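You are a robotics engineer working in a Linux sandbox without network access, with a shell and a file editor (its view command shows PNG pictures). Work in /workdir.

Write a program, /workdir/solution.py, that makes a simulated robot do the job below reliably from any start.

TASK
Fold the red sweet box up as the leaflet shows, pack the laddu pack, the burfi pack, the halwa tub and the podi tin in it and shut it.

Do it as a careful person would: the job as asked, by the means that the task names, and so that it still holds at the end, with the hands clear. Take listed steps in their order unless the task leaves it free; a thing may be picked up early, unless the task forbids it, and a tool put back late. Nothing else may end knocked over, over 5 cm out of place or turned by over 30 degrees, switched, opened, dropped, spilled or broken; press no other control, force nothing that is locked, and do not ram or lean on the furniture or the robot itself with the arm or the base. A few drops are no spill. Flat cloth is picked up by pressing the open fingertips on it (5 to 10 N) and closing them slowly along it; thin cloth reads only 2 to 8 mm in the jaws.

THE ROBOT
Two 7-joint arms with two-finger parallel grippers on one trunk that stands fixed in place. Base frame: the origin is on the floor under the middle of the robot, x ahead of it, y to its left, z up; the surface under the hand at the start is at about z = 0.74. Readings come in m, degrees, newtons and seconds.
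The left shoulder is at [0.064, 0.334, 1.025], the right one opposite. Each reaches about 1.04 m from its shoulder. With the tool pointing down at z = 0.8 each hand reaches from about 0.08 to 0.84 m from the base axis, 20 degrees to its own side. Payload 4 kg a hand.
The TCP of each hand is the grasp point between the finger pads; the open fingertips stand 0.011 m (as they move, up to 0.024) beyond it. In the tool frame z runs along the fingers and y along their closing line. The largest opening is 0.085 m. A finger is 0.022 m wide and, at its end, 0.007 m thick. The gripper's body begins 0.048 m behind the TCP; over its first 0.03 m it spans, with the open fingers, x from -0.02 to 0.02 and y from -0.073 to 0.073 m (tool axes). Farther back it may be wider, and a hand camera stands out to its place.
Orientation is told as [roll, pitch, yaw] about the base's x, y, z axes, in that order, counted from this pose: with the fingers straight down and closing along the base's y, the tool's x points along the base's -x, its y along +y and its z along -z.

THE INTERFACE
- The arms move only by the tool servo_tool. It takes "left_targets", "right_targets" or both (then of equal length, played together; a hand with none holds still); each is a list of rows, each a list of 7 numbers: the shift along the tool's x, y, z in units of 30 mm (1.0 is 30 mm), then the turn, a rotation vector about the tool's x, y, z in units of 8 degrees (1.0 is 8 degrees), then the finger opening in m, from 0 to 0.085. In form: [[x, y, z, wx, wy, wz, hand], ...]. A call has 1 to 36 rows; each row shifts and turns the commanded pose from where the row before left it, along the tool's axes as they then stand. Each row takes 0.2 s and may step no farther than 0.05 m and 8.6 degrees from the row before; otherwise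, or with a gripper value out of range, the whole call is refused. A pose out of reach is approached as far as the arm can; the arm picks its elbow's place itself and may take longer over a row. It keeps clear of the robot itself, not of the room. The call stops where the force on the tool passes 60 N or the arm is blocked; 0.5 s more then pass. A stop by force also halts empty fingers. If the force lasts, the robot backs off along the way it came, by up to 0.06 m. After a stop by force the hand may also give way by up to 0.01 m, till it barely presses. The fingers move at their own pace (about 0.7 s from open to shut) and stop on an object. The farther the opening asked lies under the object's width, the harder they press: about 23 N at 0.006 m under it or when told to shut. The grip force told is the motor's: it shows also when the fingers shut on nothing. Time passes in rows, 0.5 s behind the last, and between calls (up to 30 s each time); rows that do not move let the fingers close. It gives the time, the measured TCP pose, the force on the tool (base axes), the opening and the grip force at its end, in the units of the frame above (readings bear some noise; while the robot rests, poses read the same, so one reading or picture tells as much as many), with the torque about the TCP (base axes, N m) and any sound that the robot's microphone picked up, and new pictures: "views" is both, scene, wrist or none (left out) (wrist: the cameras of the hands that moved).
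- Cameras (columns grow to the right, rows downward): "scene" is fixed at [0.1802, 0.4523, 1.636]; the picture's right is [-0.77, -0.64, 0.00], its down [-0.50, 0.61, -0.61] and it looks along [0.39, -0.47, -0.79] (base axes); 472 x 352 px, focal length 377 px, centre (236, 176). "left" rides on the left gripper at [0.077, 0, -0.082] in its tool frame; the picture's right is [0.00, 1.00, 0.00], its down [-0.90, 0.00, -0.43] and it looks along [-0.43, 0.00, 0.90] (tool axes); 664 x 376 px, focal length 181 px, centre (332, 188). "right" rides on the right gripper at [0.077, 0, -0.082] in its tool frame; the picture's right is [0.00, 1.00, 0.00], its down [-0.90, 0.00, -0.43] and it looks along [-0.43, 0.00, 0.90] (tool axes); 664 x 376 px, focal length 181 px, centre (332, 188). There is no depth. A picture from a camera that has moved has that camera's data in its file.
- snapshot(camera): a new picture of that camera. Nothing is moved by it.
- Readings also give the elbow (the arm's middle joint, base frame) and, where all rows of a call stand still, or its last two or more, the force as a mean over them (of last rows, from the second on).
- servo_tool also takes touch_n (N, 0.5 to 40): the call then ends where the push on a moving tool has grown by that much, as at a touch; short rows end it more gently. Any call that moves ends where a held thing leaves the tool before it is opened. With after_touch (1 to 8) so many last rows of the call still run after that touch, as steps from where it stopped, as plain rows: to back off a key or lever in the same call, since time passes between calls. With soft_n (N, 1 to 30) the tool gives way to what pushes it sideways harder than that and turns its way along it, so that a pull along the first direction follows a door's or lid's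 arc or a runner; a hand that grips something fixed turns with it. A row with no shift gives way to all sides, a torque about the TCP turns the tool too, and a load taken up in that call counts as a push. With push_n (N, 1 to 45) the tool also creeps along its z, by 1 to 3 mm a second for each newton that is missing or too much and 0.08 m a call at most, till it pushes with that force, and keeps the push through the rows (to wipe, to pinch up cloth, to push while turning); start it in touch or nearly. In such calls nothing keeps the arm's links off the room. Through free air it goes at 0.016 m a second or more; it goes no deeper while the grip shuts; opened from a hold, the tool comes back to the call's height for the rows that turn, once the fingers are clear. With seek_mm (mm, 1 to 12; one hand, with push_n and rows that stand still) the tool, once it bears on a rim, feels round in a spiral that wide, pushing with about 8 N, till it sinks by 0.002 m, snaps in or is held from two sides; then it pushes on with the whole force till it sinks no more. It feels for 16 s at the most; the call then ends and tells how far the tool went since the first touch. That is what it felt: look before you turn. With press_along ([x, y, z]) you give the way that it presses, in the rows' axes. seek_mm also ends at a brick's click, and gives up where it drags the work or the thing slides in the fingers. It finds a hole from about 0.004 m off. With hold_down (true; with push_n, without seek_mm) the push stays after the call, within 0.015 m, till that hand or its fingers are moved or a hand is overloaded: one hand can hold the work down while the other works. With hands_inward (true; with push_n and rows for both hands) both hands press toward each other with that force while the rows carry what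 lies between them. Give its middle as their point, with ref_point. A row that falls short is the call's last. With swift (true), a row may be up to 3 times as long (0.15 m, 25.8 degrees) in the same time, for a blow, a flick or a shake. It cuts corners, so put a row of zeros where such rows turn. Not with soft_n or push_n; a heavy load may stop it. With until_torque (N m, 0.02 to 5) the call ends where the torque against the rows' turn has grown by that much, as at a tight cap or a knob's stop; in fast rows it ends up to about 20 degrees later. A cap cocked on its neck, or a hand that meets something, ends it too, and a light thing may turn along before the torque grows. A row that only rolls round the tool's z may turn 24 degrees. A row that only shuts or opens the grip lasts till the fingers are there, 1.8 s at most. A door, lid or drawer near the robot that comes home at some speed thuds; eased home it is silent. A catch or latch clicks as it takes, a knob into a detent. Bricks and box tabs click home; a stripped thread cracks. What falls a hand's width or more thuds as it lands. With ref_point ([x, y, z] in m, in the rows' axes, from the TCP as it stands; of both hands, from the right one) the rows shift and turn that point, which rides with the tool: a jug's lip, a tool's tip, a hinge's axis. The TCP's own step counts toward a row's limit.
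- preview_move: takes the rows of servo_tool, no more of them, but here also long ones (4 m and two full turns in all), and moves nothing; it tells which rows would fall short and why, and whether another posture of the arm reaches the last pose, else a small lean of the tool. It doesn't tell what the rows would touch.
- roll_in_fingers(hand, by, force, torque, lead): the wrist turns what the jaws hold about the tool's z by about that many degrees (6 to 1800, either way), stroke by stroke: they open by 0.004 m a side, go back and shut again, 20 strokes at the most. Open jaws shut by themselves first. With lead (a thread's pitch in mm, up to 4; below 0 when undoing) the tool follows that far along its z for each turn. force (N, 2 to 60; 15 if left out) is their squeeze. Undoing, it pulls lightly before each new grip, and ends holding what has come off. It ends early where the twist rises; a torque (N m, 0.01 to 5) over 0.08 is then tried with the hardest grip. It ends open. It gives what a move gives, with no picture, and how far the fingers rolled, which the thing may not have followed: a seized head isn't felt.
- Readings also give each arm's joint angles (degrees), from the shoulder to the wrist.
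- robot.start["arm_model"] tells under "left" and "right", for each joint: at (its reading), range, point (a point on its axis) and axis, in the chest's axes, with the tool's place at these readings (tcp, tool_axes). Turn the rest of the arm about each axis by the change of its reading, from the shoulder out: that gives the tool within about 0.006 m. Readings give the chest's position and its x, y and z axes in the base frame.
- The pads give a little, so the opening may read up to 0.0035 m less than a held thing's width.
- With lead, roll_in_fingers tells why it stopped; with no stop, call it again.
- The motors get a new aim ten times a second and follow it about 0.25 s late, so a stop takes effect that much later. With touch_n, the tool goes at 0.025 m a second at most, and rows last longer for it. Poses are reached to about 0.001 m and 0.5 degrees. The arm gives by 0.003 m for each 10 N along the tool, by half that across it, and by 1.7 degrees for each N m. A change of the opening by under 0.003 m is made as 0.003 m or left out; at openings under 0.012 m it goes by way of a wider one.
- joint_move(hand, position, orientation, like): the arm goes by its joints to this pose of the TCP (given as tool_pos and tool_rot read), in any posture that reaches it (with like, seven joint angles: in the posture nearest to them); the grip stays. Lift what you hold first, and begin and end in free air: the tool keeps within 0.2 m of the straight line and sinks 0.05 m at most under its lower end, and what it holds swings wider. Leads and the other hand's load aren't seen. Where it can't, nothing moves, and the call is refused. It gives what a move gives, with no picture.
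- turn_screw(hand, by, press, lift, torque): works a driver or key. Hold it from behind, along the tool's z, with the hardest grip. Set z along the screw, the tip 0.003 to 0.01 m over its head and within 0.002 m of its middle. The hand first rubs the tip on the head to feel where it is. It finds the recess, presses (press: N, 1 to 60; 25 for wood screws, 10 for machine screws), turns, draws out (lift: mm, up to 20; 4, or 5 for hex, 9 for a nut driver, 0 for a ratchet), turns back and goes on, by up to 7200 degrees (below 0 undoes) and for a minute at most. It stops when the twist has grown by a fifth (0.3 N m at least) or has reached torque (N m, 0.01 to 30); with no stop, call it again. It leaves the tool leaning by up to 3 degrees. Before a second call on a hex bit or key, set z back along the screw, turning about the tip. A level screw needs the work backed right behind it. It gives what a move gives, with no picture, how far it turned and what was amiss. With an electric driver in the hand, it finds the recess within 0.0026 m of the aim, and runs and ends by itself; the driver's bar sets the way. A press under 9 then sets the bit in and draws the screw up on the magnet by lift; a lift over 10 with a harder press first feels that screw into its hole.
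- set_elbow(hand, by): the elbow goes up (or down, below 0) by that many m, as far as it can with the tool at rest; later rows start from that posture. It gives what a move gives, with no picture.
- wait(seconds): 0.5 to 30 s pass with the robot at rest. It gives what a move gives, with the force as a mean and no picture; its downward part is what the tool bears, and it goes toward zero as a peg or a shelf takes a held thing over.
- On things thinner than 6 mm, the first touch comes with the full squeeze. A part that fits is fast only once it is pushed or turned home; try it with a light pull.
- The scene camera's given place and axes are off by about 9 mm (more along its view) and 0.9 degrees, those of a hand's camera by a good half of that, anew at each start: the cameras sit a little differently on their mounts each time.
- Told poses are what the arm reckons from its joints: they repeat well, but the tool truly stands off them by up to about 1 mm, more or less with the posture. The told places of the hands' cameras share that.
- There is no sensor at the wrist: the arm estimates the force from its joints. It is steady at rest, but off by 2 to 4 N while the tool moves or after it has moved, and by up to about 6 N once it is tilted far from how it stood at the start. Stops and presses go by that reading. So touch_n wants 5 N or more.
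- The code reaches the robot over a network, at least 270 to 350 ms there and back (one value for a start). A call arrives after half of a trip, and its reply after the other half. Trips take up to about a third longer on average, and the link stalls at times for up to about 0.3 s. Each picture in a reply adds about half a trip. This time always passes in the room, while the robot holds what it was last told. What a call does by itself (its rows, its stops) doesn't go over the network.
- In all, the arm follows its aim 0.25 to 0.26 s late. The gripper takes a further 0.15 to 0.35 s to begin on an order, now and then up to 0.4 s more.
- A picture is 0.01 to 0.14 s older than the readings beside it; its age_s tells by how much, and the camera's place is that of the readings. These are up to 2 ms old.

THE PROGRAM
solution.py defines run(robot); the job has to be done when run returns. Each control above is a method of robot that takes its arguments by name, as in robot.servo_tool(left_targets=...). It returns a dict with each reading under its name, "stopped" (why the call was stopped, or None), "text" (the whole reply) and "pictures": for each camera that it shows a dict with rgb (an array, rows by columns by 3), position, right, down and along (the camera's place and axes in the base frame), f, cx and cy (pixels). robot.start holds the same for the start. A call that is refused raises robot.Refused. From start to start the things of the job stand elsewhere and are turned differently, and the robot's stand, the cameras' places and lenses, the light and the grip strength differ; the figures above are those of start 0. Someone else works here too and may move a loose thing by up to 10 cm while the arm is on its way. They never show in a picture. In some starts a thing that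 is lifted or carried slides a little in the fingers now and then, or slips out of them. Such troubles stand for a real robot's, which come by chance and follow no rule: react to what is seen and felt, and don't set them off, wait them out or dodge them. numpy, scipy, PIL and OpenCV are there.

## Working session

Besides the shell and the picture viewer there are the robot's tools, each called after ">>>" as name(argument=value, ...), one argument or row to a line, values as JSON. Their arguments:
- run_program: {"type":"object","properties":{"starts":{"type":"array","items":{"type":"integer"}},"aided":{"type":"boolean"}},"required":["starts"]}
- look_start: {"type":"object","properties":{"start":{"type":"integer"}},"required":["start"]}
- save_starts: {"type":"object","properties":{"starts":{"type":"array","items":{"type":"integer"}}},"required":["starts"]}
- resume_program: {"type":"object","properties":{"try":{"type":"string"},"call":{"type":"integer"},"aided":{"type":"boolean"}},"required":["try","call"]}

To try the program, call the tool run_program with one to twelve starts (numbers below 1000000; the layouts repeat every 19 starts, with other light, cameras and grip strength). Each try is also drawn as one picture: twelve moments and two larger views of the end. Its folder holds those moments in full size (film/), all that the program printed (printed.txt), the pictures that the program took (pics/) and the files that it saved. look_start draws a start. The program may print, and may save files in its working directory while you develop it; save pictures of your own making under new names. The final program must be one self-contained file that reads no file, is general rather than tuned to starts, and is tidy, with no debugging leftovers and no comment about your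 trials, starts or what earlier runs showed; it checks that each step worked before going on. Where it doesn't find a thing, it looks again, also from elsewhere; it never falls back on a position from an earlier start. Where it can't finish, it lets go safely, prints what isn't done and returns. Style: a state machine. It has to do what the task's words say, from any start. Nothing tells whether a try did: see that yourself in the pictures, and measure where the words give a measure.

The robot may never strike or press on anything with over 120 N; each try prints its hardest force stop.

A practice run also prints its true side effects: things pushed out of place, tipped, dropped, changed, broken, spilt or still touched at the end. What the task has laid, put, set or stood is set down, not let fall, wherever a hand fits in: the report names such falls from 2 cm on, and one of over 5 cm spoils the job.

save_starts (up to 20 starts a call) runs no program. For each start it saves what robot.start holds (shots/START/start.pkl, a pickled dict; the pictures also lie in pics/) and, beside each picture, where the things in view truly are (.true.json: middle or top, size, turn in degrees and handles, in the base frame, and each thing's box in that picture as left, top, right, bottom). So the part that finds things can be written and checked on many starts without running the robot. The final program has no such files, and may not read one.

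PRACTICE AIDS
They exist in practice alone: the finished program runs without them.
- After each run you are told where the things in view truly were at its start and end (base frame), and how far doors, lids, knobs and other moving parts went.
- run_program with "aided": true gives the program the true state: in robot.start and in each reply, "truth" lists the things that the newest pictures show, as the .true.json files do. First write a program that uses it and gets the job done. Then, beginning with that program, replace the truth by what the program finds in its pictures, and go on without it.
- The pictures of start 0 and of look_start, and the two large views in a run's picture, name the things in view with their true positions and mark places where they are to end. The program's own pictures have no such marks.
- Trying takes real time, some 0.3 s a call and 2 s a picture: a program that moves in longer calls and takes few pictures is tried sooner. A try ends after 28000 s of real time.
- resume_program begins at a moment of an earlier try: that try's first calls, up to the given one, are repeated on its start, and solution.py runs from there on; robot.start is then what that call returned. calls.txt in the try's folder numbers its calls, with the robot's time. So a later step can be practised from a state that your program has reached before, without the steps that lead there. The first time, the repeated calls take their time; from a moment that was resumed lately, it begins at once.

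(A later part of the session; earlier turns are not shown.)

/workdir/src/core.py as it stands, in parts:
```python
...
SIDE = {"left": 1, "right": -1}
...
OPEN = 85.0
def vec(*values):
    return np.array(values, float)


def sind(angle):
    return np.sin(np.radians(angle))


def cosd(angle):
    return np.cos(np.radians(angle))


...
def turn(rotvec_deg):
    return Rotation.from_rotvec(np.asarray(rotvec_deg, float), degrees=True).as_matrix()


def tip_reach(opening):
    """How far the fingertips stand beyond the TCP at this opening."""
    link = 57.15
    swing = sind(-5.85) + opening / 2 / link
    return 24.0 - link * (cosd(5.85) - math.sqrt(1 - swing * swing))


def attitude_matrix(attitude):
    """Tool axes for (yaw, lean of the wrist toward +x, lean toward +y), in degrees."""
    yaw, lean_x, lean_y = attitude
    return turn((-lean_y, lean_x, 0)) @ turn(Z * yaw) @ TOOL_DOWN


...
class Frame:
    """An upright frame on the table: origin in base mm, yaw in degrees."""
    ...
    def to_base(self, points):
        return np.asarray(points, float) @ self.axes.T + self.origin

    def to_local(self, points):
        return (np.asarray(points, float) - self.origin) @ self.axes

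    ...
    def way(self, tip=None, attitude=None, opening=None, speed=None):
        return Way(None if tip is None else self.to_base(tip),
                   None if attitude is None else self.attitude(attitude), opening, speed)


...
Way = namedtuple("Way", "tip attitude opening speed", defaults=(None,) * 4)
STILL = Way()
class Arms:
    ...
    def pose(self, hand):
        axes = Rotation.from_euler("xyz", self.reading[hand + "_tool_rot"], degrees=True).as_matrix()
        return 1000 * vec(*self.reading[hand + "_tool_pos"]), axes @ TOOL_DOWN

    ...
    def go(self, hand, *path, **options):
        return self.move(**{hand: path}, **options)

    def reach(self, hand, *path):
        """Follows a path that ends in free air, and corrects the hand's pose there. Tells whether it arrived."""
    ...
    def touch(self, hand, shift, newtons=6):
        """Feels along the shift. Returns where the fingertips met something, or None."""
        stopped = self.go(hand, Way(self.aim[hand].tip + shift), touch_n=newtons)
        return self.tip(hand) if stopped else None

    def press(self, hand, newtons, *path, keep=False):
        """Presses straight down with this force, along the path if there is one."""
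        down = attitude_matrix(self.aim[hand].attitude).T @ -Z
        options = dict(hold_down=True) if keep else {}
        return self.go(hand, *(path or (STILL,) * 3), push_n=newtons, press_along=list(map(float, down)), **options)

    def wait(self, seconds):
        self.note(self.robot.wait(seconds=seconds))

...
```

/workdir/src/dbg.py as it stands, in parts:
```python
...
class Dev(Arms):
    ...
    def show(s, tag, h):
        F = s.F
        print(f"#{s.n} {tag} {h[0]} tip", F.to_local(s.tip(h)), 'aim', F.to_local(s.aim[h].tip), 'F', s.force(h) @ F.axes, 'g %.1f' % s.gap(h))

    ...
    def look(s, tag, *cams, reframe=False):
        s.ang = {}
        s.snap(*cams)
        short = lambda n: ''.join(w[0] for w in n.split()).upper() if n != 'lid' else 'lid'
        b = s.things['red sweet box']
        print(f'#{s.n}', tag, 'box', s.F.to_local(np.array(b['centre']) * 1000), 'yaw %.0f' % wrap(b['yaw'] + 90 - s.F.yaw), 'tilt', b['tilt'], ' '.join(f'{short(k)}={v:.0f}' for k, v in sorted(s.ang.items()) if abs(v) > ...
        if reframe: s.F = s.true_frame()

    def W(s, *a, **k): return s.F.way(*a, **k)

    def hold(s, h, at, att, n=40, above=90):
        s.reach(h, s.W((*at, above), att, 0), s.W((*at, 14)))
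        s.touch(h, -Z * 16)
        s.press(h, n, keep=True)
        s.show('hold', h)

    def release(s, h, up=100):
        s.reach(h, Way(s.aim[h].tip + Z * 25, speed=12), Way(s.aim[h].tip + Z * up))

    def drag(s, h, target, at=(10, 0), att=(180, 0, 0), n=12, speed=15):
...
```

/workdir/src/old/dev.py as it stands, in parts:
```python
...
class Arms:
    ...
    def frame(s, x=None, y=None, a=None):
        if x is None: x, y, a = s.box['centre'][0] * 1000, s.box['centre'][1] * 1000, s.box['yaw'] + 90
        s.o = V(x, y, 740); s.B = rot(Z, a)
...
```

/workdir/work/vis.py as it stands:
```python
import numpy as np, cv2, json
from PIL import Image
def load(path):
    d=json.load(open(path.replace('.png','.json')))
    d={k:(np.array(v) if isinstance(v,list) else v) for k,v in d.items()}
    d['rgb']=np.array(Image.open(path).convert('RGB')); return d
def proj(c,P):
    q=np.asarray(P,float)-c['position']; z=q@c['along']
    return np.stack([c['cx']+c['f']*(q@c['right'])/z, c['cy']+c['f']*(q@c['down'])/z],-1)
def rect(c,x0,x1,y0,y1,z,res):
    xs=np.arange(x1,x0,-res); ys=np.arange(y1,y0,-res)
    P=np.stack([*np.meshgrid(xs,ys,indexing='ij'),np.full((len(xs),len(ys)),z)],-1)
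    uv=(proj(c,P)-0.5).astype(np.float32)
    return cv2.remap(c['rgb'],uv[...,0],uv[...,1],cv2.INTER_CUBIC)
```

>>> resume_program(
  try="014_start2",
  call=20,
  aided=true,
)

```text
start 2: the program ran to its end; ended at 115 s after 43 calls; force stops 0; side effects: sweet box is still touched; sweet box flap is still touched; picture: runs/016_start2/film.png
truly, at the start (base frame, m): red sweet box middle [0.377, 0.075, 0.741], turned -94.0 degrees; laddu pack middle [0.416, -0.222, 0.758], turned -52.0 degrees; red sweet box inside top [0.381, 0.075, 0.743], turned -94.0 degrees; burfi pack middle [0.397, -0.344, 0.758], turned -52.0 degrees; halwa tub middle [0.47, -0.29, 0.758], turned -52.0 degrees; podi tin middle [0.343, -0.275, 0.758], turned -52.0 degrees; red sweet box right outer wall middle [0.369, -0.051, 0.741], turned to -0.0 degrees (shut 90.0, open 0.0); red sweet box right wall top middle [0.367, -0.081, 0.741], turned to 0.0 degrees (shut 90.0, open 0.0); red sweet box right back ear middle [0.454, -0.051, 0.741], turned to 0.0 degrees (shut 90.0, open 0.0); red sweet box right front ear middle [0.284, -0.04, 0.741], turned to -0.0 degrees (shut 90.0, open 0.0); red sweet box back wall middle [0.463, 0.07, 0.741], turned to -0.0 degrees (shut 90.0, open 0.0); red sweet box right inner wall middle [0.365, -0.112, 0.741], turned to 0.0 degrees (shut 90.0, open 0.0); red sweet box front wall middle [0.291, 0.081, 0.741], turned to 0.0 degrees (shut 90.0, open 0.0); draining board middle [0.406, -0.283, 0.744], turned -52.0 degrees; red sweet box right lid wing middle [0.543, -0.043, 0.741], turned to 0.0 degrees (shut 90.0, open 0.0); red sweet box lid middle [0.548, 0.064, 0.741], turned to -0.0 degrees (shut 90.0, open 0.0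)
truly, at the end (base frame, m): red sweet box middle [0.307, 0.246, 0.741], turned -89.0 degrees; laddu pack middle [0.416, -0.222, 0.758], turned -52.0 degrees; red sweet box inside top [0.311, 0.246, 0.743], turned -89.0 degrees; burfi pack middle [0.397, -0.344, 0.758], turned -52.0 degrees; halwa tub middle [0.47, -0.29, 0.758], turned -52.0 degrees; podi tin middle [0.343, -0.275, 0.758], turned -52.0 degrees; red sweet box front wall middle [0.221, 0.244, 0.742], turned to 0.0 degrees (shut 90.0, open 0.0); red sweet box back wall middle [0.394, 0.247, 0.741], turned to -0.0 degrees (shut 90.0, open 0.0); red sweet box lid middle [0.476, 0.249, 0.758], turned to 16.7 degrees (shut 90.0, open 0.0); red sweet box left back ear middle [0.39, 0.368, 0.742], turned to 0.0 degrees (shut 90.0, open 0.0); red sweet box left lid wing middle [0.476, 0.356, 0.758], turned to 0.0 degrees (shut 90.0, open 0.0); red sweet box right front ear middle [0.224, 0.123, 0.742], turned to 0.0 degrees (shut 90.0, open 0.0); red sweet box right outer wall middle [0.31, 0.12, 0.742], turned to 0.0 degrees (shut 90.0, open 0.0); red sweet box left front ear middle [0.22, 0.365, 0.742], turned to 0.0 degrees (shut 90.0, open 0.0); red sweet box left outer wall middle [0.305, 0.372, 0.742], turned to 0.0 degrees (shut 90.0, open 0.0); red sweet box tuck flap middle [0.554, 0.251, 0.782], turned to 0.9 degrees (shut 90.0, open 0.0)
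truly, parts that move: red sweet box right outer wall turns from 90 (shut) to 0 (open) degrees: -0 at the start, -0 to -0 on the way, 0 at the end; red sweet box right wall top turns from 90 (shut) to 0 (open) degrees: 0 at the start, 0 to 0 on the way, 0 at the end; red sweet box right back ear turns from 90 (shut) to 0 (open) degrees: 0 at the start, 0 to 0 on the way, 0 at the end; red sweet box right front ear turns from 90 (shut) to 0 (open) degrees: -0 at the start, -0 to -0 on the way, 0 at the end; red sweet box back wall turns from 90 (shut) to 0 (open) degrees: -0 at the start, -0 to 13.9 on the way, -0 at the end; red sweet box right inner wall turns from 90 (shut) to 0 (open) degrees: 0 at the start, 0 to 0 on the way, -0 at the end; red sweet box front wall turns from 90 (shut) to 0 (open) degrees: 0 at the start, 0 to 0 on the way, 0 at the end; red sweet box right lid wing turns from 90 (shut) to 0 (open) degrees: 0 at the start, 0 to 0 on the way, 0 at the end
 [1.5 1.1 0.7] g 0.0
#9 lift l tip [270.7   0.4  83.3] aim [268.2   0.5  82.1] F [ 6.4  1.9 -0.7] g 0.0
#10  box [0. 1. 1.] yaw 0 tilt 0 BW=12 lid=14 TF=4
#11 lift l tip [264.2   0.6  97.1] aim [261.5   0.5  95.9] F [5.2 1.8 0. ] g 0.0
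#11  r tip [-41.8   1.3   3.3] aim [-41.9   1.    3.3] F [ -2.5 -12.3  33.8] g 0.0
#12  box [0. 1. 1.] yaw 0 tilt 0 BW=14 lid=16 TF=5
#13 lift l tip [255.4   0.4 110.5] aim [253.4   0.5 109.3] F [5.6 1.4 0.5] g 0.0
#13  r tip [-41.8   1.4   3.3] aim [-41.9   1.    3.3] F [ -2.4 -12.2  33.8] g 0.0
#14  box [0. 1. 1.] yaw 0 tilt 0 BW=14 lid=21 TF=5
#15 lift l tip [244.2   0.8 124.2] aim [242.2   0.5 123.3] F [4.8 1.  0.4] g 0.0
#15  r tip [-41.8   1.5   3.3] aim [-41.9   1.    3.3] F [ -2.4 -12.2  33.6] g 0.0
#16  box [0. 1. 1.] yaw 0 tilt 0 BW=14 lid=28 TF=5
#17 lift l tip [231.8   0.5 135.8] aim [230.7   0.5 135.3] F [2.8 1.3 1.6] g 0.0
#17  r tip [-41.7   1.4   3.2] aim [-41.9   1.    3.3] F [ -2.6 -12.   33.5] g 0.0
#18  box [0. 1. 1.] yaw 0 tilt 0 BW=13 lid=35 TF=5
#19 lift l tip [219.    0.1 144.4] aim [218.9   0.5 144.2] F [ 2.7 -0.7  0.4] g 0.0
#19  r tip [-41.7   1.4   3.2] aim [-41.9   1.    3.3] F [ -2.4 -11.8  33.3] g 0.0
#20  box [0. 1. 1.] yaw 0 tilt 0 BW=12 lid=41 TF=5
#21 lift l tip [206.6   0.6 153.1] aim [205.9   0.5 153. ] F [ 2.2  1.  -0.4] g 0.0
#21  r tip [-41.7   1.5   3.2] aim [-41.9   1.    3.3] F [ -2.5 -11.7  33.4] g 0.0
#22  box [0. 1. 1.] yaw 0 tilt 0 BW=12 lid=46 TF=5
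#23 lift l tip [191.1   0.2 160.8] aim [190.9   0.5 160.6] F [1.3 0.4 0.2] g 0.0
#23  r tip [-41.7   1.6   3.2] aim [-41.9   1.    3.3] F [ -2.3 -11.4  33.2] g 0.0
#24  box [0. 1. 1.] yaw 0 tilt 0 BW=12 lid=53 TF=5
#25 up l tip [ 77.1  22.7 166.1] aim [ 76.3  22.3 166.6] F [-0.4  1.4 -0.2] g 0.0
#27  box [0. 1. 1.] yaw 0 tilt 0 
#28 down l tip [72.1 24.8 39. ] aim [71.6 25.  40.2] F [ 0.4  1.6 -0.3] g 0.0
#30  box [0. 1. 1.] yaw 0 tilt 0 lid=19
#31 over (100, 110, 120) l tip [48.4 25.2 34.3] aim [47.9 25.  35. ] F [ 1.3  1.7 -1.3] g 0.0
#33  box [0. 1. 1.] yaw 0 tilt 0 lid=19
#34 over (130, 140) l tip [36.3 24.9 25. ] aim [35.9 25.  25.6] F [ 1.3  2.  -1. ] g 0.0
#36  box [0. 1. 1.] yaw 0 tilt 0 lid=19
#37 over (150,) l tip [31.4 24.7 18.9] aim [31.3 25.  19.4] F [ 0.6  1.9 -0.9] g 0.0
#39  box [0. 2. 1.] yaw 0 tilt 0 lid=19
#41 back l tip [85.2 25.5 39.5] aim [84.5 25.  39.5] F [ 1.6  1.1 -1.1] g 0.0
#43  box [0. 2. 1.] yaw 0 tilt 0 lid=17 TF=1
#43 holder r tip [-41.7   2.4   3.3] aim [-41.9   1.    3.3] F [ -2.7 -10.7  34.1] g 0.0
```

```bash
cd /workdir
cd src && cat > t7.py <<'EOF'

def at(F, point, att, x=0.0, y=0.0, opening=None, speed=None):
    """The waypoint that puts the spot (x, y) of the fingertips' plane at this point of the frame."""
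    return F.way(vec(*point) - attitude_matrix(att) @ vec(x, y, 0), att, opening, speed)

def spot(A, h, x=0.0, y=0.0):
    return A.F.to_local(A.tip(h) + A.pose(h)[1] @ vec(x, y, 0))

def arc(centre, out, r, a):
    return vec(*centre) + vec(*out, 0) * r * cosd(a) + Z * r * sind(a)

def find_edge(A, h, edge, out, att, x, y, opening):
    F = A.F
    start = vec(*edge, 0) + vec(*out, 0) * 8
    A.reach(h, at(F, start + Z * 60, att, x, y, opening), at(F, start + Z * 8, att, x, y))
    A.touch(h, -Z * 14, 5)
    start[2] = spot(A, h, x, y)[2] + 0.3
    A.reach(h, at(F, start, att, x, y))
    A.touch(h, F.axes @ vec(*out, 0) * -16, 5)
    A.show('edge', h); print('   spot', spot(A, h, x, y))
    return spot(A, h, x, y)

def back_wall(A):
    F = A.F; h = 'left'; U = (1, 0)
    A.hold('right', (-42, 0), (360, 0, -25), 30)
    att = (270, 5, 0)
    p = find_edge(A, h, (276, 20), U, att, 0, 42.5, OPEN)
    hinge = p - X * 217
    path = [at(F, arc(hinge, U, 217, a) - X * 4.5, att, 0, 42.5, speed=2 if a == 0 else None) for a in (0, 1, 2, 4, 7, 10, 14, 18, 22)]
    H = hinge + vec(53.8, 0, 11.4)
    path += [at(F, arc(H, U, 162, a) - vec(pre, 0, low), att, 0, 42.5) for a, pre, low in ((31, 4, 0), (36, 4, 0), (41, 4, 1), (46, 3, 3), (51, 2, 7), (56, 0, 12), (64, 0, 20), (72, 0, 28))]
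    A.go(h, *path, STILL); A.show('lift', h); A.look('', h)
    tip = F.to_local(A.aim[h].tip)
    A.go(h, A.W(tip, (270, 0, 0)), A.W(opening=0), STILL, STILL, STILL); A.show('grip', h); A.look('', h, 'scene')
    def pull(bw, lid): return A.W(arc(arc((59, 20, 1.4), U, 55, bw), U, 114, lid) + Z * 13, speed=10)
    A.go(h, pull(20, 90), pull(40, 92), pull(60, 96), pull(80, 105), STILL); A.show('pull', h); A.look('', h, 'scene')
    A.wait(2)
    A.go(h, pull(60, 96), pull(45, 88), A.W(opening=60), STILL, STILL, STILL, STILL); A.show('open', h)
    A.reach(h, A.W((120, 20, 230)), A.W((190, 25, 200), (180, 30, 8), 0)); A.look('free', h, 'scene')
    att = (180, 30, 8)
    A.go(h, at(F, (160, 25, 120), att, -11), at(F, (112, 25, 70), att, -11, speed=15), at(F, (112, 25, 20), att, -11, speed=15), STILL); A.show('down', h); A.look('', h, 'scene')
    def push(a, r=44): return at(F, arc((59, 25, 1.4), U, r, a) + vec(sind(a), 0, -cosd(a)) * 1.4, att, -11, speed=8)
    for aa in ((35, 50, 65), (80, 95), (110, 120), (130, 140), (150,)):
        A.go(h, *[push(a) for a in aa], STILL); A.show(f'over {aa}', h); A.look('', h, 'scene')
    A.wait(6)
    att = (180, 40, 8)
    A.go(h, push(130), push(110), push(90), STILL); A.show('back', h); A.look('', h, 'scene')
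    A.reach(h, at(F, (100, 25, 45), att, -11), at(F, (130, 170, 60), att, -11), at(F, (130, 190, 200), (180, 0, 10))); A.look('free', h, 'scene')
    A.show('holder', 'right')
    A.release('right', 200)
    A.look('free', h, 'scene', 'right')

def run(robot):
    A = Dev(robot)
    back_wall(A)
EOF
cat core.py dbg.py t7.py > ../solution.py
```

```text
(no output)
```

>>> resume_program(
  try="014_start2",
  call=20,
  aided=true,
)

```text
start 2: the program ran to its end; ended at 138 s after 53 calls; force stops 0; side effects: none; picture: runs/017_start2/film.png
truly, at the start (base frame, m): red sweet box middle [0.377, 0.075, 0.741], turned -94.0 degrees; laddu pack middle [0.416, -0.222, 0.758], turned -52.0 degrees; red sweet box inside top [0.381, 0.075, 0.743], turned -94.0 degrees; burfi pack middle [0.397, -0.344, 0.758], turned -52.0 degrees; halwa tub middle [0.47, -0.29, 0.758], turned -52.0 degrees; podi tin middle [0.343, -0.275, 0.758], turned -52.0 degrees; red sweet box right outer wall middle [0.369, -0.051, 0.741], turned to -0.0 degrees (shut 90.0, open 0.0); red sweet box right wall top middle [0.367, -0.081, 0.741], turned to 0.0 degrees (shut 90.0, open 0.0); red sweet box right back ear middle [0.454, -0.051, 0.741], turned to 0.0 degrees (shut 90.0, open 0.0); red sweet box right front ear middle [0.284, -0.04, 0.741], turned to -0.0 degrees (shut 90.0, open 0.0); red sweet box back wall middle [0.463, 0.07, 0.741], turned to -0.0 degrees (shut 90.0, open 0.0); red sweet box right inner wall middle [0.365, -0.112, 0.741], turned to 0.0 degrees (shut 90.0, open 0.0); red sweet box front wall middle [0.291, 0.081, 0.741], turned to 0.0 degrees (shut 90.0, open 0.0); draining board middle [0.406, -0.283, 0.744], turned -52.0 degrees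; red sweet box right lid wing middle [0.543, -0.043, 0.741], turned to 0.0 degrees (shut 90.0, open 0.0); red sweet box lid middle [0.548, 0.064, 0.741], turned to -0.0 degrees (shut 90.0, open 0.0)
truly, at the end (base frame, m): red sweet box middle [0.307, 0.246, 0.741], turned -89.0 degrees; laddu pack middle [0.416, -0.222, 0.758], turned -52.0 degrees; red sweet box inside top [0.311, 0.246, 0.743], turned -89.0 degrees; burfi pack middle [0.397, -0.344, 0.758], turned -52.0 degrees; halwa tub middle [0.47, -0.29, 0.758], turned -52.0 degrees; podi tin middle [0.343, -0.275, 0.758], turned -52.0 degrees; red sweet box left lid wing middle [0.398, 0.355, 0.85], turned to 0.0 degrees (shut 90.0, open 0.0); red sweet box tuck flap middle [0.434, 0.248, 0.922], turned to -6.3 degrees (shut 90.0, open 0.0); red sweet box lid middle [0.399, 0.247, 0.848], turned to -12.1 degrees (shut 90.0, open 0.0); red sweet box right lid wing middle [0.402, 0.14, 0.85], turned to 0.0 degrees (shut 90.0, open 0.0); red sweet box left back ear middle [0.369, 0.368, 0.767], turned to -0.8 degrees (shut 90.0, open 0.0); red sweet box back wall middle [0.371, 0.247, 0.769], turned to 78.9 degrees (shut 90.0, open 0.0); red sweet box front wall middle [0.221, 0.244, 0.742], turned to 1.0 degrees (shut 90.0, open 0.0); red sweet box right back ear middle [0.374, 0.126, 0.767], turned to -0.8 degrees (shut 90.0, open 0.0); red sweet box right front ear middle [0.224, 0.123, 0.742], turned to 0.0 degrees (shut 90.0, open 0.0); red sweet box right outer wall middle [0.309, 0.12, 0.742], turned to 0.0 degrees (shut 90.0, open 0.0)
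truly, parts that move: red sweet box right outer wall turns from 90 (shut) to 0 (open) degrees: -0 at the start, -0 to 0.1 on the way, 0 at the end; red sweet box right wall top turns from 90 (shut) to 0 (open) degrees: 0 at the start, 0 to 0 on the way, 0 at the end; red sweet box right back ear turns from 90 (shut) to 0 (open) degrees: 0 at the start, -0.8 to 0.1 on the way, -0.8 at the end; red sweet box right front ear turns from 90 (shut) to 0 (open) degrees: -0 at the start, -0 to -0 on the way, 0 at the end; red sweet box back wall turns from 90 (shut) to 0 (open) degrees: -0 at the start, -0 to 140 on the way, 78.9 at the end; red sweet box right inner wall turns from 90 (shut) to 0 (open) degrees: 0 at the start, 0 to 0 on the way, 0 at the end; red sweet box front wall turns from 90 (shut) to 0 (open) degrees: 0 at the start, 0 to 1 on the way, 1 at the end; red sweet box right lid wing turns from 90 (shut) to 0 (open) degrees: 0 at the start, 0 to 0 on the way, 0 at the end
#4 hold r tip [-41.7   1.3   3.3] aim [-41.7   1.3   3.3] F [-1.4 -9.5 24.8] g 0.0
#8 edge l tip [234.7  21.    4.4] aim [234.7  21.    4.4] F [2.5 1.5 1.4] g 85.3
   spot [277.1  20.9   0.7]
#9 lift l tip [129.7  20.5 151.8] aim [121.6  20.9 141.8] F [ 8.2  3.  18.2] g 86.8
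#10  box [0. 1. 1.] yaw 0 tilt 0 lid=67 TF=14
#11 grip l tip [122.1  20.  142. ] aim [121.6  20.9 141.8] F [0.4 0.6 1. ] g 2.9
#13  box [0. 1. 1.] yaw 0 tilt 0 BW=8 lid=77 TF=4
#14 pull l tip [ 41.6  20.3 178.8] aim [ 39.   20.  178.7] F [ 5.7  4.2 -1.5] g 3.2
#16  box [0. 2. 2.] yaw 0 tilt 0 BW=66 FW=1 lid=43 TF=-18
#18 open l tip [102.5  19.4 167.6] aim [101.9  20.  167.2] F [-1.2  0.5  1.6] g 60.1
#21 free box [0. 2. 1.] yaw 0 tilt 0 BW=33 FW=1 lid=39 TF=-4
#22 down l tip [121.3  25.4  14.6] aim [121.5  24.6  14.5] F [ 0.4  1.6 -0.1] g 0.0
#24  box [0. 2. 1.] yaw 0 tilt 0 BW=33 FW=1 lid=44 TF=-6
#25 over (35, 50, 65) l tip [89.5 25.6 34.8] aim [88.4 24.6 35.2] F [ 3.5  0.9 -2.9] g 0.0
#27  box [0. 2. 2.] yaw 0 tilt 0 BW=63 FW=1 lid=40 TF=-6
#28 over (80, 95) l tip [69.6 25.7 40.4] aim [66.1 24.6 39.9] F [ 6.4  1.5 -3.2] g 0.0
#30  box [0. 2. 2.] yaw 0 tilt 0 BW=91 FW=1 lid=27 TF=-6
#31 over (110, 120) l tip [51.9 25.7 37.1] aim [47.7 24.6 34.7] F [8.2 2.1 1.6] g 0.0
#33  box [0. 2. 1.] yaw 0 tilt 0 BW=114 FW=1 lid=-8
#34 over (130, 140) l tip [39.4 25.7 29.3] aim [35.7 24.6 25.3] F [6.9 1.4 7. ] g 0.0
#36  box [0. 2. 1.] yaw 0 tilt 0 BW=133 FW=1 lid=-37
#37 over (150,) l tip [36.3 25.6 26.1] aim [31.1 24.6 19.1] F [ 8.2  2.3 13.4] g 0.0
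#39  box [0. 2. 1.] yaw 0 tilt 0 BW=139 FW=1 LBE=-10 lid=-46 TF=-6
#41 back l tip [68.8 25.  38.8] aim [68.8 24.5 38.4] F [-0.5  0.6 -1.5] g 0.0
#43  box [0.1 3.  1. ] yaw 0 tilt 0 BW=90 FW=1 LBE=-1 lid=-12 TF=-6
#47 free box [0.1 3.  1. ] yaw 0 tilt 0 BW=79 FW=1 lid=-12 RBE=-1
#47 holder r tip [-41.5   3.1   3.3] aim [-41.7   1.3   3.3] F [-2.1 -9.1 29.1] g 0.0
#53 free box [0. 2. 1.] yaw 0 tilt 0 BW=79 FW=1 LBE=-1 lid=-12 RBE=-1 TF=-6
```

View /workdir/work/r1.png

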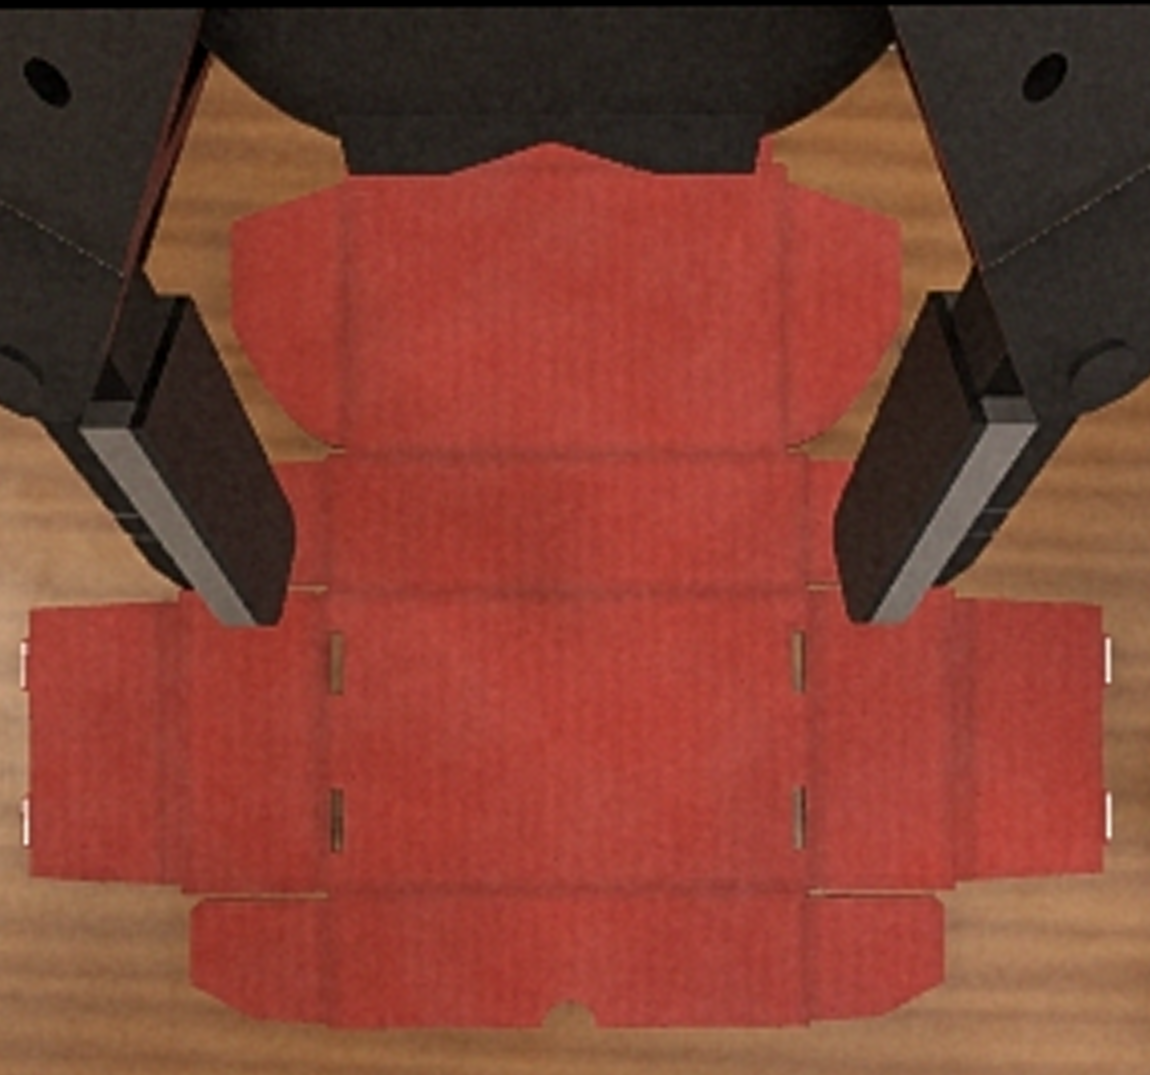

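```bash
cd /workdir
ls runs/002_start12/pics runs/003_start2/pics | tr '\n' ' '; python3 - <<'EOF'
import json,glob
for f in sorted(glob.glob('/workdir/runs/00[23]*/pics/*left.json')):
    d=json.load(open(f)); print(f[14:], d['position'], d['along'])
EOF
```

```text
runs/002_start12/pics: 000_left.json 000_left.png 000_right.json 000_right.png 000_scene.json 000_scene.png 001_left.json 001_left.png 001_scene.json 001_scene.png 002_left.json 002_left.png 003_left.json 003_left.png 004_left.json 004_left.png 006_left.json 006_left.png 008_left.json 008_left.png 009_left.json 009_left.png 010_left.json 010_left.png 012_left.json 012_left.png  runs/003_start2/pics: 000_left.json 000_left.png 000_right.json 000_right.png 000_scene.json 000_scene.png 013_left.json 013_left.png 014_scene.json 014_scene.png 016_left.json 016_left.png 017_scene.json 017_scene.png 002_start12/pics/000_left.json [0.389, 0.2803, 1.1252] [0.4298, 0.0016, -0.903]
002_start12/pics/001_left.json [0.4412, 0.1695, 0.944] [0.9967, 0.0001, -0.0818]
002_start12/pics/002_left.json [0.5223, 0.1703, 0.8761] [0.9833, 0.0024, 0.1819]
002_start12/pics/003_left.json [0.5231, 0.0708, 0.876] [0.9832, 0.0025, 0.1825]
002_start12/pics/004_left.json [0.5221, 0.2695, 0.8752] [0.9835, -0.0054, 0.1806]
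002_start12/pics/006_left.json [0.4164, 0.2301, 1.0369] [-0.006, -0.004, -1.0]
002_start12/pics/008_left.json [0.4664, 0.2314, 0.9873] [-0.0001, -0.0, -1.0]
002_start12/pics/009_left.json [0.3858, 0.1289, 0.9057] [-0.0015, 0.0022, -1.0]
002_start12/pics/010_left.json [0.3865, 0.3299, 0.9063] [-0.0024, -0.0035, -1.0]
002_start12/pics/012_left.json [0.5367, 0.2303, 0.9062] [-0.0011, -0.0003, -1.0]
003_start2/pics/000_left.json [0.2994, 0.0019, 1.126] [0.4317, -0.0011, -0.9021]
003_start2/pics/013_left.json [0.1812, 0.1294, 0.8463] [0.4305, -0.0303, -0.9021]
003_start2/pics/016_left.json [0.1842, 0.1289, 0.8593] [0.4308, -0.0307, -0.9019]
```

```bash
cd /workdir/src && cat > model.py <<'EOF'


# ---------------------------------------------------------------- the box
# Box frame: origin under the middle of the base, u toward the lid, v to the left. All sizes in mm.
CARD = 2.8
# A panel's outline in the flat blank, the panel that it hangs on, a point of their crease and the way out from it.
Panel = namedtuple("Panel", "outline parent crease out")


def _panels():
    def whole(half):
        return [*half, *((u, -v) for u, v in half[::-1])]

    panels = {
        "base": Panel(whole([(-59, 98.5), (59, 98.5)]), None, None, None),
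        "front": Panel(whole([(-59, 95.5), (-114, 95.5), (-114, 10.5), (-107, 7), (-104, 0)]), "base", (-59, 0), (-1, 0)),
        "back": Panel(whole([(59, 95.5), (114, 95.5)]), "base", (59, 0), (1, 0)),
        "lid": Panel(whole([(114, 87), (228, 87)]), "back", (114, 0), (1, 0)),
        "tuck": Panel(whole([(228, 84), (256, 84), (268, 78), (276, 64)]), "lid", (228, 0), (1, 0)),
    }
    for hand, side in SIDE.items():
        def add(name, outline, parent, crease):
            panels[f"{hand} {name}"] = Panel([(u, side * v) for u, v in outline], parent, (0, side * crease), (0, side))

        ear = [(62, 95), (111, 95), (109, 128), (98, 149), (67, 149), (62, 144)]
        add("front ear", [(-u, v) for u, v in ear], "front", 95)
        add("back ear", ear, "back", 95)
        add("outer", [(-60, 98.5), (60, 98.5), (60, 153.5), (-60, 153.5)], "base", 98.5)
        add("top", [(-57, 153.5), (57, 153.5), (57, 160), (-57, 160)], f"{hand} outer", 153.5)
        add("inner", [(-57, 160), (57, 160), (54, 214), (-54, 214)], f"{hand} top", 160)
        add("wing", [(116, 87), (226, 87), (210, 133), (168, 133), (146, 123), (124, 106)], "lid", 87)
    return panels


PANELS = _panels()


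def placements(angles):
    """For each panel the rotation and shift that take a point of the flat blank to its folded place."""
    placed = {}
    for name, panel in PANELS.items():
        if panel.parent is None:
            placed[name] = np.eye(3), np.zeros(3)
            continue
        fold = turn(np.cross(vec(*panel.out, 0), Z) * angles.get(name, 0.0))
        crease = vec(*panel.crease, CARD / 2)
        axes, shift = placed[panel.parent]
        placed[name] = axes @ fold, axes @ (crease - fold @ crease) + shift
    return placed
EOF
cat > ../work/ov.py <<'EOF'
import sys; sys.path.insert(0,'/workdir/work')
from vis import *
exec(open('/workdir/src/core.py').read()+open('/workdir/src/model.py').read())
t=json.load(open('/workdir/shots/12/pics/000_left.true.json'))['things'][0]; print(t)
F=Frame(t['centre'][0]*1000,t['centre'][1]*1000,740,t['yaw']+90)
out=[]
for n,(u0,u1,v0,v1) in (('012',(100,290,-150,150)),('009',(-125,125,-225,-25))):
    c=load(f'/workdir/runs/002_start12/pics/{n}_left.png'); res=0.35
    us=np.arange(u1,u0,-res); vs=np.arange(v1,v0,-res)
    P=np.stack([*np.meshgrid(us,vs,indexing='ij'),np.full((len(us),len(vs)),2.8)],-1)
    uv=(proj(c,F.to_base(P)/1000)-0.5).astype(np.float32)
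    im=cv2.remap(c['rgb'],uv[...,0],uv[...,1],cv2.INTER_CUBIC)
    for p in PANELS.values():
        q=np.array([((v1-v)/res,(u1-u)/res) for u,v in p.outline])
        cv2.polylines(im,[np.int32(q*8)],True,(0,255,255),1,cv2.LINE_AA,3)
    out.append(im)
H=max(i.shape[0] for i in out)
Image.fromarray(np.hstack([np.pad(i,((0,H-i.shape[0]),(0,0),(0,0))) for i in out])).save('/workdir/work/s.png')
EOF
python3 ../work/ov.py
```

```text
{'name': 'red sweet box', 'centre': [0.425, 0.23, 0.741], 'size': [0.196, 0.118, 0.003], 'yaw': -90.0, 'tilt': 0, 'foot_top_z': [0.74, 0.743], 'box': [252, 85, 359, 151]}
```

View /workdir/work/s.png

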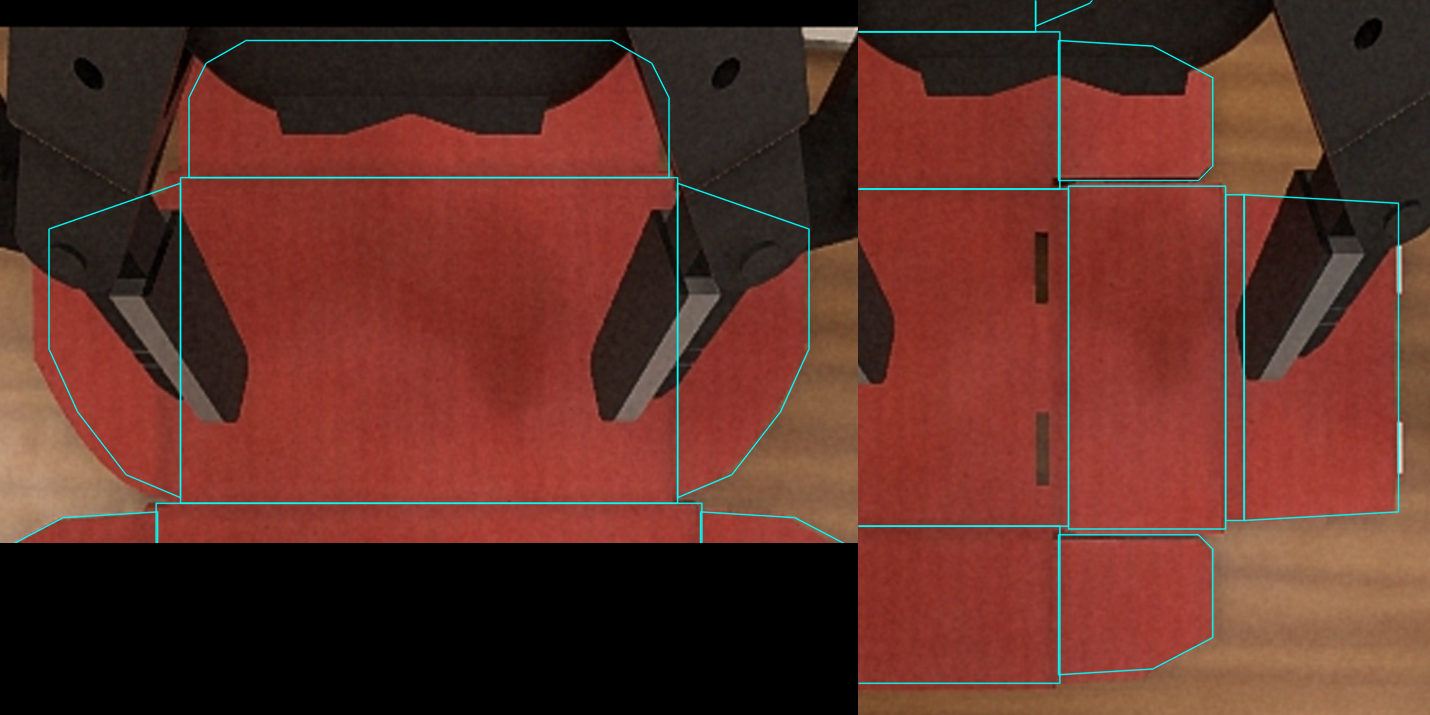

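```bash
cd /workdir/work && cat > geo.py <<'EOF'
import sys, json; sys.path.insert(0,'/workdir/work')
exec(open('/workdir/src/core.py').read()+open('/workdir/src/model.py').read())
np.set_printoptions(precision=1, suppress=True, linewidth=200)
def boxpts(x,y,h,step=3):
    g=[np.linspace(a,b,max(2,int(abs(b-a)/step)+1)) for a,b in (x,y,h)]
    P=np.stack(np.meshgrid(*g,indexing='ij'),-1); m=np.ones(P.shape[:3],bool); m[1:-1,1:-1,1:-1]=False
    return P[m]
def rod(a,b,r,xh):
    return np.vstack([boxpts((-xh,xh),(p[0]-r,p[0]+r),(p[1]-r,p[1]+r),5) for p in np.linspace(a,b,9)])
def gripper(w):
    d=24-tip_reach(w); parts={}
    for s,n in ((1,'+'),(-1,'-')):
        m=np.array([1,s,1])
        parts['pad'+n]=boxpts((-11,11),(w/2,w/2+8),(0,36),2)*m
        parts['knuckle'+n]=np.vstack([boxpts((-14,14),(w/2+1,w/2+33),(38,52)),rod((w/2+26,45),(56+w/9,85+w/9),5,14),rod((w/2+8,46),(13,102-d),4,20)])*m
    parts['palm']=boxpts((-15,15),(-30,30),(71-d,95-d),4)
    a=np.linspace(0,6.28,40)
    parts['body']=np.array([(r*np.cos(t),r*np.sin(t),h) for h,r in [(h,min(40,20+(h-78+d))) for h in np.arange(80-d,330,6)] for t in a])
    parts['cam']=np.vstack([boxpts((62,107),(-21,21),(103-d,137-d),4),boxpts((40,62),(-15,15),(125-d,148-d),4)])
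    parts['sbox']=boxpts((-56,-35),(-20,20),(100-d,142-d),4)
    parts['vision']=boxpts((30,88),(-46,46),(170-d,205-d),5)
    return {k:v*[1,1,-1] for k,v in parts.items()}
def posed(tip,att,w):
    R=attitude_matrix(att); return {k:v@R.T+tip for k,v in gripper(w).items()}
def dist(P,name,pl):
    R,t=pl[name]; q=(P-t)@R; o=np.array(PANELS[name].outline,float)
    a,b=o,np.roll(o,-1,0); e=b-a
    s=np.clip(((q[:,None,:2]-a)*e).sum(-1)/np.maximum((e*e).sum(-1),1e-9),0,1)
    de=np.linalg.norm(q[:,None,:2]-a-s[...,None]*e,axis=-1).min(1)
    c=((a[:,1]>q[:,None,1])!=(b[:,1]>q[:,None,1]))&(q[:,None,0]<a[:,0]+(q[:,None,1]-a[:,1])*e[:,0]/np.where(e[:,1]==0,1e-9,e[:,1]))
    de[c.sum(1)%2==1]=0
    return np.hypot(de,np.maximum(abs(q[:,2]-1.4)-1.4,0)).min()
def short(n): return ''.join(w[0] for w in n.split()).upper() if ' ' in n else n
def check(tag,way,angles,w=0,lim=10,other=None):
    w=w if way.opening is None else way.opening
    G=posed(np.array(way.tip,float),way.attitude,w); pl=placements(angles); out=[]
    for k,P in G.items():
        for n in PANELS:
            d=dist(P,n,pl)
            if d<lim: out.append(f'{k}/{short(n)} {d:.0f}')
        if P[:,2].min()<3: out.append(f'{k}/table {P[:,2].min():.0f}')
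    if other is not None:
        from scipy.spatial import cKDTree
        O=posed(np.array(other.tip,float),other.attitude,other.opening or 0)
        T=cKDTree(np.vstack(list(O.values()))); out.append('| hands %.0f'%T.query(np.vstack(list(G.values())))[0].min())
    print(tag,np.array(way.tip,float),tuple(way.attitude),' '.join(out))
def draw(items,path='/workdir/work/s.png',S=1.3):
    rows=[]
    for ways,angles in items:
        pl=placements(angles); row=[]
        for i,j,sx,o in ((0,2,1,(200,280)),(1,2,-1,(220,280)),(1,0,-1,(220,180))):
            im=np.full((int(300*S),int(440*S),3),255,np.uint8)
            px=lambda P:np.int32(np.stack([(o[0]+sx*P[:,i])*S,(o[1]-P[:,j])*S],-1))
            for way,col in zip(ways,((0,0,200),(0,140,0))):
                for P in posed(np.array(way.tip,float),way.attitude,way.opening or 0).values():
                    for p in px(P): cv2.circle(im,tuple(map(int,p)),0,col)
            for n,p in PANELS.items():
                R,t=pl[n]; cv2.polylines(im,[px(np.array([(*q,1.4) for q in p.outline])@R.T+t)],True,(220,0,0),1)
            row.append(im)
        rows.append(np.hstack(row))
    from PIL import Image; Image.fromarray(np.vstack(rows)).save(path)
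def at(point, att, x=0.0, y=0.0, opening=0): return Way(vec(*point)-attitude_matrix(att)@vec(x,y,0),att,opening)
def arc(centre,out,r,a): return vec(*centre)+vec(*out,0)*r*cosd(a)+Z*r*sind(a)
EOF
cat > g1.py <<'EOF'
from geo import *
B=dict(back=79,lid=-12,tuck=-6)
H=Way((20,0,3.3),(360,0,-28),0)
check('holder',H,B)
for a,att in ((0,(180,0,0)),(60,(180,0,5)),(90,(180,-5,15)),(140,(180,-10,20))):
    p=arc((-59,32,1.4),(-1,0),55 if a<60 else 44,a)
    check(f'front {a}',at(p,att,11),dict(B,front=a),other=H)
check('holder',H,dict(B,front=140))
def ear_way(side,end,wall,a,att,r=38,z=24):
    out=vec(end*cosd(wall),0,sind(wall)); n=vec(-end*sind(wall),0,cosd(wall))
    hinge=vec(end*59,side*95,1.4)+out*z
    d=side*Y*cosd(a)+n*sind(a); m=-side*Y*sind(a)+n*cosd(a)
    R=attitude_matrix(att); sup=11*abs(R[:,0]@m)+8*abs(R[:,1]@m)
    return Way(hinge+d*r-m*(sup+1.4),att,0)
B['front']=79
for H in (Way((0,-30,3.3),(360,0,-25),0),):
  check('holder',H,B)
  for a,att in ((-20,(270,0,15)),(0,(270,0,15)),(45,(270,0,15)),(90,(270,0,15)),(135,(270,0,15))):
    check(f'LFE {a}',ear_way(1,-1,79,a,att),{**B,'left front ear':max(a,0)},other=H)
  B['left front ear']=76
  for a,att in ((-20,(270,0,40)),(0,(270,0,40)),(45,(270,-5,35)),(90,(270,-15,25)),(135,(270,-22,15))):
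    check(f'LBE {a}',ear_way(1,1,79,a,att),{**B,'left back ear':max(a,0)},other=H)
B['left back ear']=76
for H in (Way((0,10,3.3),(360,0,20),0),Way((0,0,3.3),(360,0,25),0),Way((0,30,3.3),(360,0,10),0)): check('holder left',H,B)
EOF
python3 g1.py
```

```text
holder [20.   0.   3.3] (360, 0, -28) pad+/base 0 pad-/base 0 pad-/table -0 sbox/lid 3
front 0 [-125.    32.     1.4] (180, 0, 0) pad+/front 0 pad+/table 1 pad-/front 0 pad-/table 1 | hands 24
front 60 [-92.   32.   39.5] (180, 0, 5) pad+/front 0 pad-/front 0 | hands 17
front 90 [-70.   31.9  44.5] (180, -5, 15) pad+/front 0 pad-/front 0 | hands 34
front 140 [-36.1  31.7  27.8] (180, -10, 20) pad+/front 0 pad-/front 0 | hands 34
holder [20.   0.   3.3] (360, 0, -28) pad+/base 0 pad-/base 0 pad-/table -0 sbox/lid 3
holder [  0.  -30.    3.3] (360, 0, -25) pad+/base 0 pad-/base 0 pad-/table -0
LFE -20 [-87.3 126.6  20.3] (270, 0, 15) pad+/LFE 9 knuckle+/LFE 8 | hands 123
LFE 0 [-73.2 133.   23.1] (270, 0, 15) pad+/LFE 0 pad-/LFE 3 | hands 124
LFE 45 [-47.5 132.4  28.1] (270, 0, 15) pad+/LFE 0 pad-/LFE 6 | hands 120
LFE 90 [-26.3 107.   32.2] (270, 0, 15) pad+/LFE 0 pad-/LFE 0 | hands 97
LFE 135 [-27.4  78.1  32. ] (270, 0, 15) pad+/LFE 6 pad-/LFE 0 | hands 71
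LBE -20 [ 85.9 127.2  20.6] (270, 0, 40) pad-/LBE 9 knuckle-/LBE 9 | hands 151
LBE 0 [ 74.  133.   22.9] (270, 0, 40) pad+/LBE 5 pad-/LBE 0 | hands 152
LBE 45 [ 47.2 132.1  28.1] (270, -5, 35) pad+/LBE 6 pad-/LBE 0 | hands 142
LBE 90 [ 26.3 106.8  32.2] (270, -15, 25) pad+/LBE 0 pad-/LBE 0 | hands 112
LBE 135 [28.4 77.1 31.8] (270, -22, 15) pad+/LBE 0 pad-/LBE 4 knuckle-/LFE 6 | hands 64
holder left [ 0.  10.   3.3] (360, 0, 20) pad+/base 0 pad+/table 1 pad-/base 0
holder left [0.  0.  3.3] (360, 0, 25) pad+/base 0 pad+/table -0 pad-/base 0
holder left [ 0.  30.   3.3] (360, 0, 10) pad+/base 0 pad+/table 2 pad-/base 0
```

```bash
cd /workdir/src && python3 - <<'EOF'
s=open('t7.py').read()
s=s[:s.index('def run(')].replace("(64, 0, 20), (72, 0, 28)","(64, 0, 17), (72, 0, 20)")
open('st.py','w').write(s)
d=open('dbg.py').read()
d=d.replace('''    def hold(s, h, at, att, n=40, above=90):
        s.reach(h, s.W((*at, above), att, 0), s.W((*at, 14)))
        s.touch(h, -Z * 16)
        s.press(h, n, keep=True)
''','''    def hold(s, h, at, att, n=40, above=90, ease=0.0):
        s.reach(h, s.W((*at, above), att, 0), s.W((*at, 14)))
        s.touch(h, -Z * 16)
        side = s.F.axes @ vec(*att[1:], 0) * ease * n / 1000
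        s.press(h, n, STILL, STILL, STILL, Way(s.aim[h].tip + side, speed=2), STILL, STILL, keep=True)
''')
open('dbg.py','w').write(d)
EOF
cat >> st.py <<'EOF'

def front_wall(A, pre=8.0):
    F = A.F; h = 'left'; U = (-1, 0); V = 45
    A.reach(h, A.W((-135, 100, 150), (180, 0, 12), 0))
    A.reach('right', A.W((15, -110, 200), (360, 0, -30), 0))
    A.hold('right', (15, 5), (360, 0, -30), 40, ease=6)
    att = (180, 0, 12)
    p = find_edge(A, h, (-114, V), U, att, 11, 8, 0)
    hinge = p + X * 55
    path = [at(F, arc(hinge, U, 55, a) + X * pre, att, 11, 8, speed=2 if a == 0 else None) for a in (0, 3, 7, 12, 18, 25, 32)]
    A.go(h, *path, STILL); A.show('lift', h); A.show('', 'right'); A.look('', h)
    path = [at(F, hinge + vec(-u, 0, z), att, 11, 8, speed=8) for u, z, att in ((36, 33, att), (31, 34, att), (20, 35, (180, 0, 16)), (-1, 38, (180, -3, 20)))]
    A.go(h, *path, STILL); A.show('up', h); A.look('', h)
    att = (180, -5, 22)
    def push(a, r=44): return at(F, arc(hinge + Z * 1.4, U, r, a) + vec(-sind(a), 0, -cosd(a)) * 1.4, att, 11, 8, speed=8)
    for aa in ((105, 120, 135), (147,)):
        A.go(h, *[push(a) for a in aa], STILL); A.show(f'over {aa}', h); A.look('', h)
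    A.wait(6)
    A.go(h, push(130), push(110), push(90), push(70), push(55))
    A.reach(h, A.W((-110, 110, 80)))
    A.look('free', h)
    A.release('right', 100)

def ear_way(F, side, end, wall, a, att, r=38, z=24):
    out = vec(end * cosd(wall), 0, sind(wall)); n = vec(-end * sind(wall), 0, cosd(wall))
    hinge = vec(end * 59, side * 95, 1.4) + out * z
    d = side * Y * cosd(a) + n * sind(a); m = -side * Y * sind(a) + n * cosd(a)
    R = attitude_matrix(att); sup = 11 * abs(R[:, 0] @ m) + 8 * abs(R[:, 1] @ m)
    return F.way(hinge + d * r - m * (sup + 1.4), att, 0, 12)

def ear(A, h, end, top=140, wall=79):
    F = A.F; side = SIDE[h]; yaw = 180 + 90 * side
    def att(a): return (yaw, 0, side * 15) if end < 0 else (yaw, np.interp(a, (0, 45, 90, 135), (0, -5, -15, -22)), side * np.interp(a, (0, 45, 90, 135), (40, 35, 25, 15)))
    W = lambda a, **k: ear_way(F, side, end, wall, a, att(a), **k)
    first = W(-25)
    A.reach(h, Way(first.tip + F.axes @ vec(0, side * (70 if end > 0 else 0), 70), first.attitude, 0), Way(first.tip + F.axes @ vec(0, side * (45 if end > 0 else 0), 15)), first)
    A.go(h, *[W(a) for a in range(-10, 91, 20)], STILL); A.show('ear 90', h); A.look('', h)
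    A.go(h, *[W(a) for a in (*range(105, top, 15), top)], STILL); A.show('ear top', h); A.look('', h)
    A.wait(5)
    A.go(h, *[W(a) for a in range(top - 20, 45, -20)], W(45))
    A.reach(h, Way(A.aim[h].tip + F.axes @ vec(0, side * 30, 20)), A.W((0, side * 200, 110)))
    A.look('ear free', h)
EOF
cat > t8.py <<'EOF'

def run(robot):
    A = Dev(robot)
    A.reach('right', Way((350, -50, 980), (360, 0, -15), 0))
    A.reach('left', A.W((0, 210, 200), (270, 0, 0), OPEN))
    A.drag('left', Frame(495, 250, 740, 0), at=(0, 187), att=(270, 0, 0), speed=12)
    front_wall(A)
    A.hold('right', (0, -30), (360, 0, -22), 25, ease=6)
    ear(A, 'left', -1); ear(A, 'left', 1)
    A.release('right', 120)
    A.reach('right', A.W((-70, -190, 150), (360, 0, -15))); A.reach('right', A.W((-70, -190, 150), (90, 0, -15)))
    A.reach('left', A.W((0, 80, 170), (0, 0, 20)))
    A.hold('left', (0, 10), (0, 0, 20), 25, ease=6)
    ear(A, 'right', -1); ear(A, 'right', 1)
    A.release('left', 120); A.look('end', 'left', 'right', 'scene')
EOF
cat core.py model.py dbg.py st.py t8.py > ../solution.py
```

```text
(no output)
```

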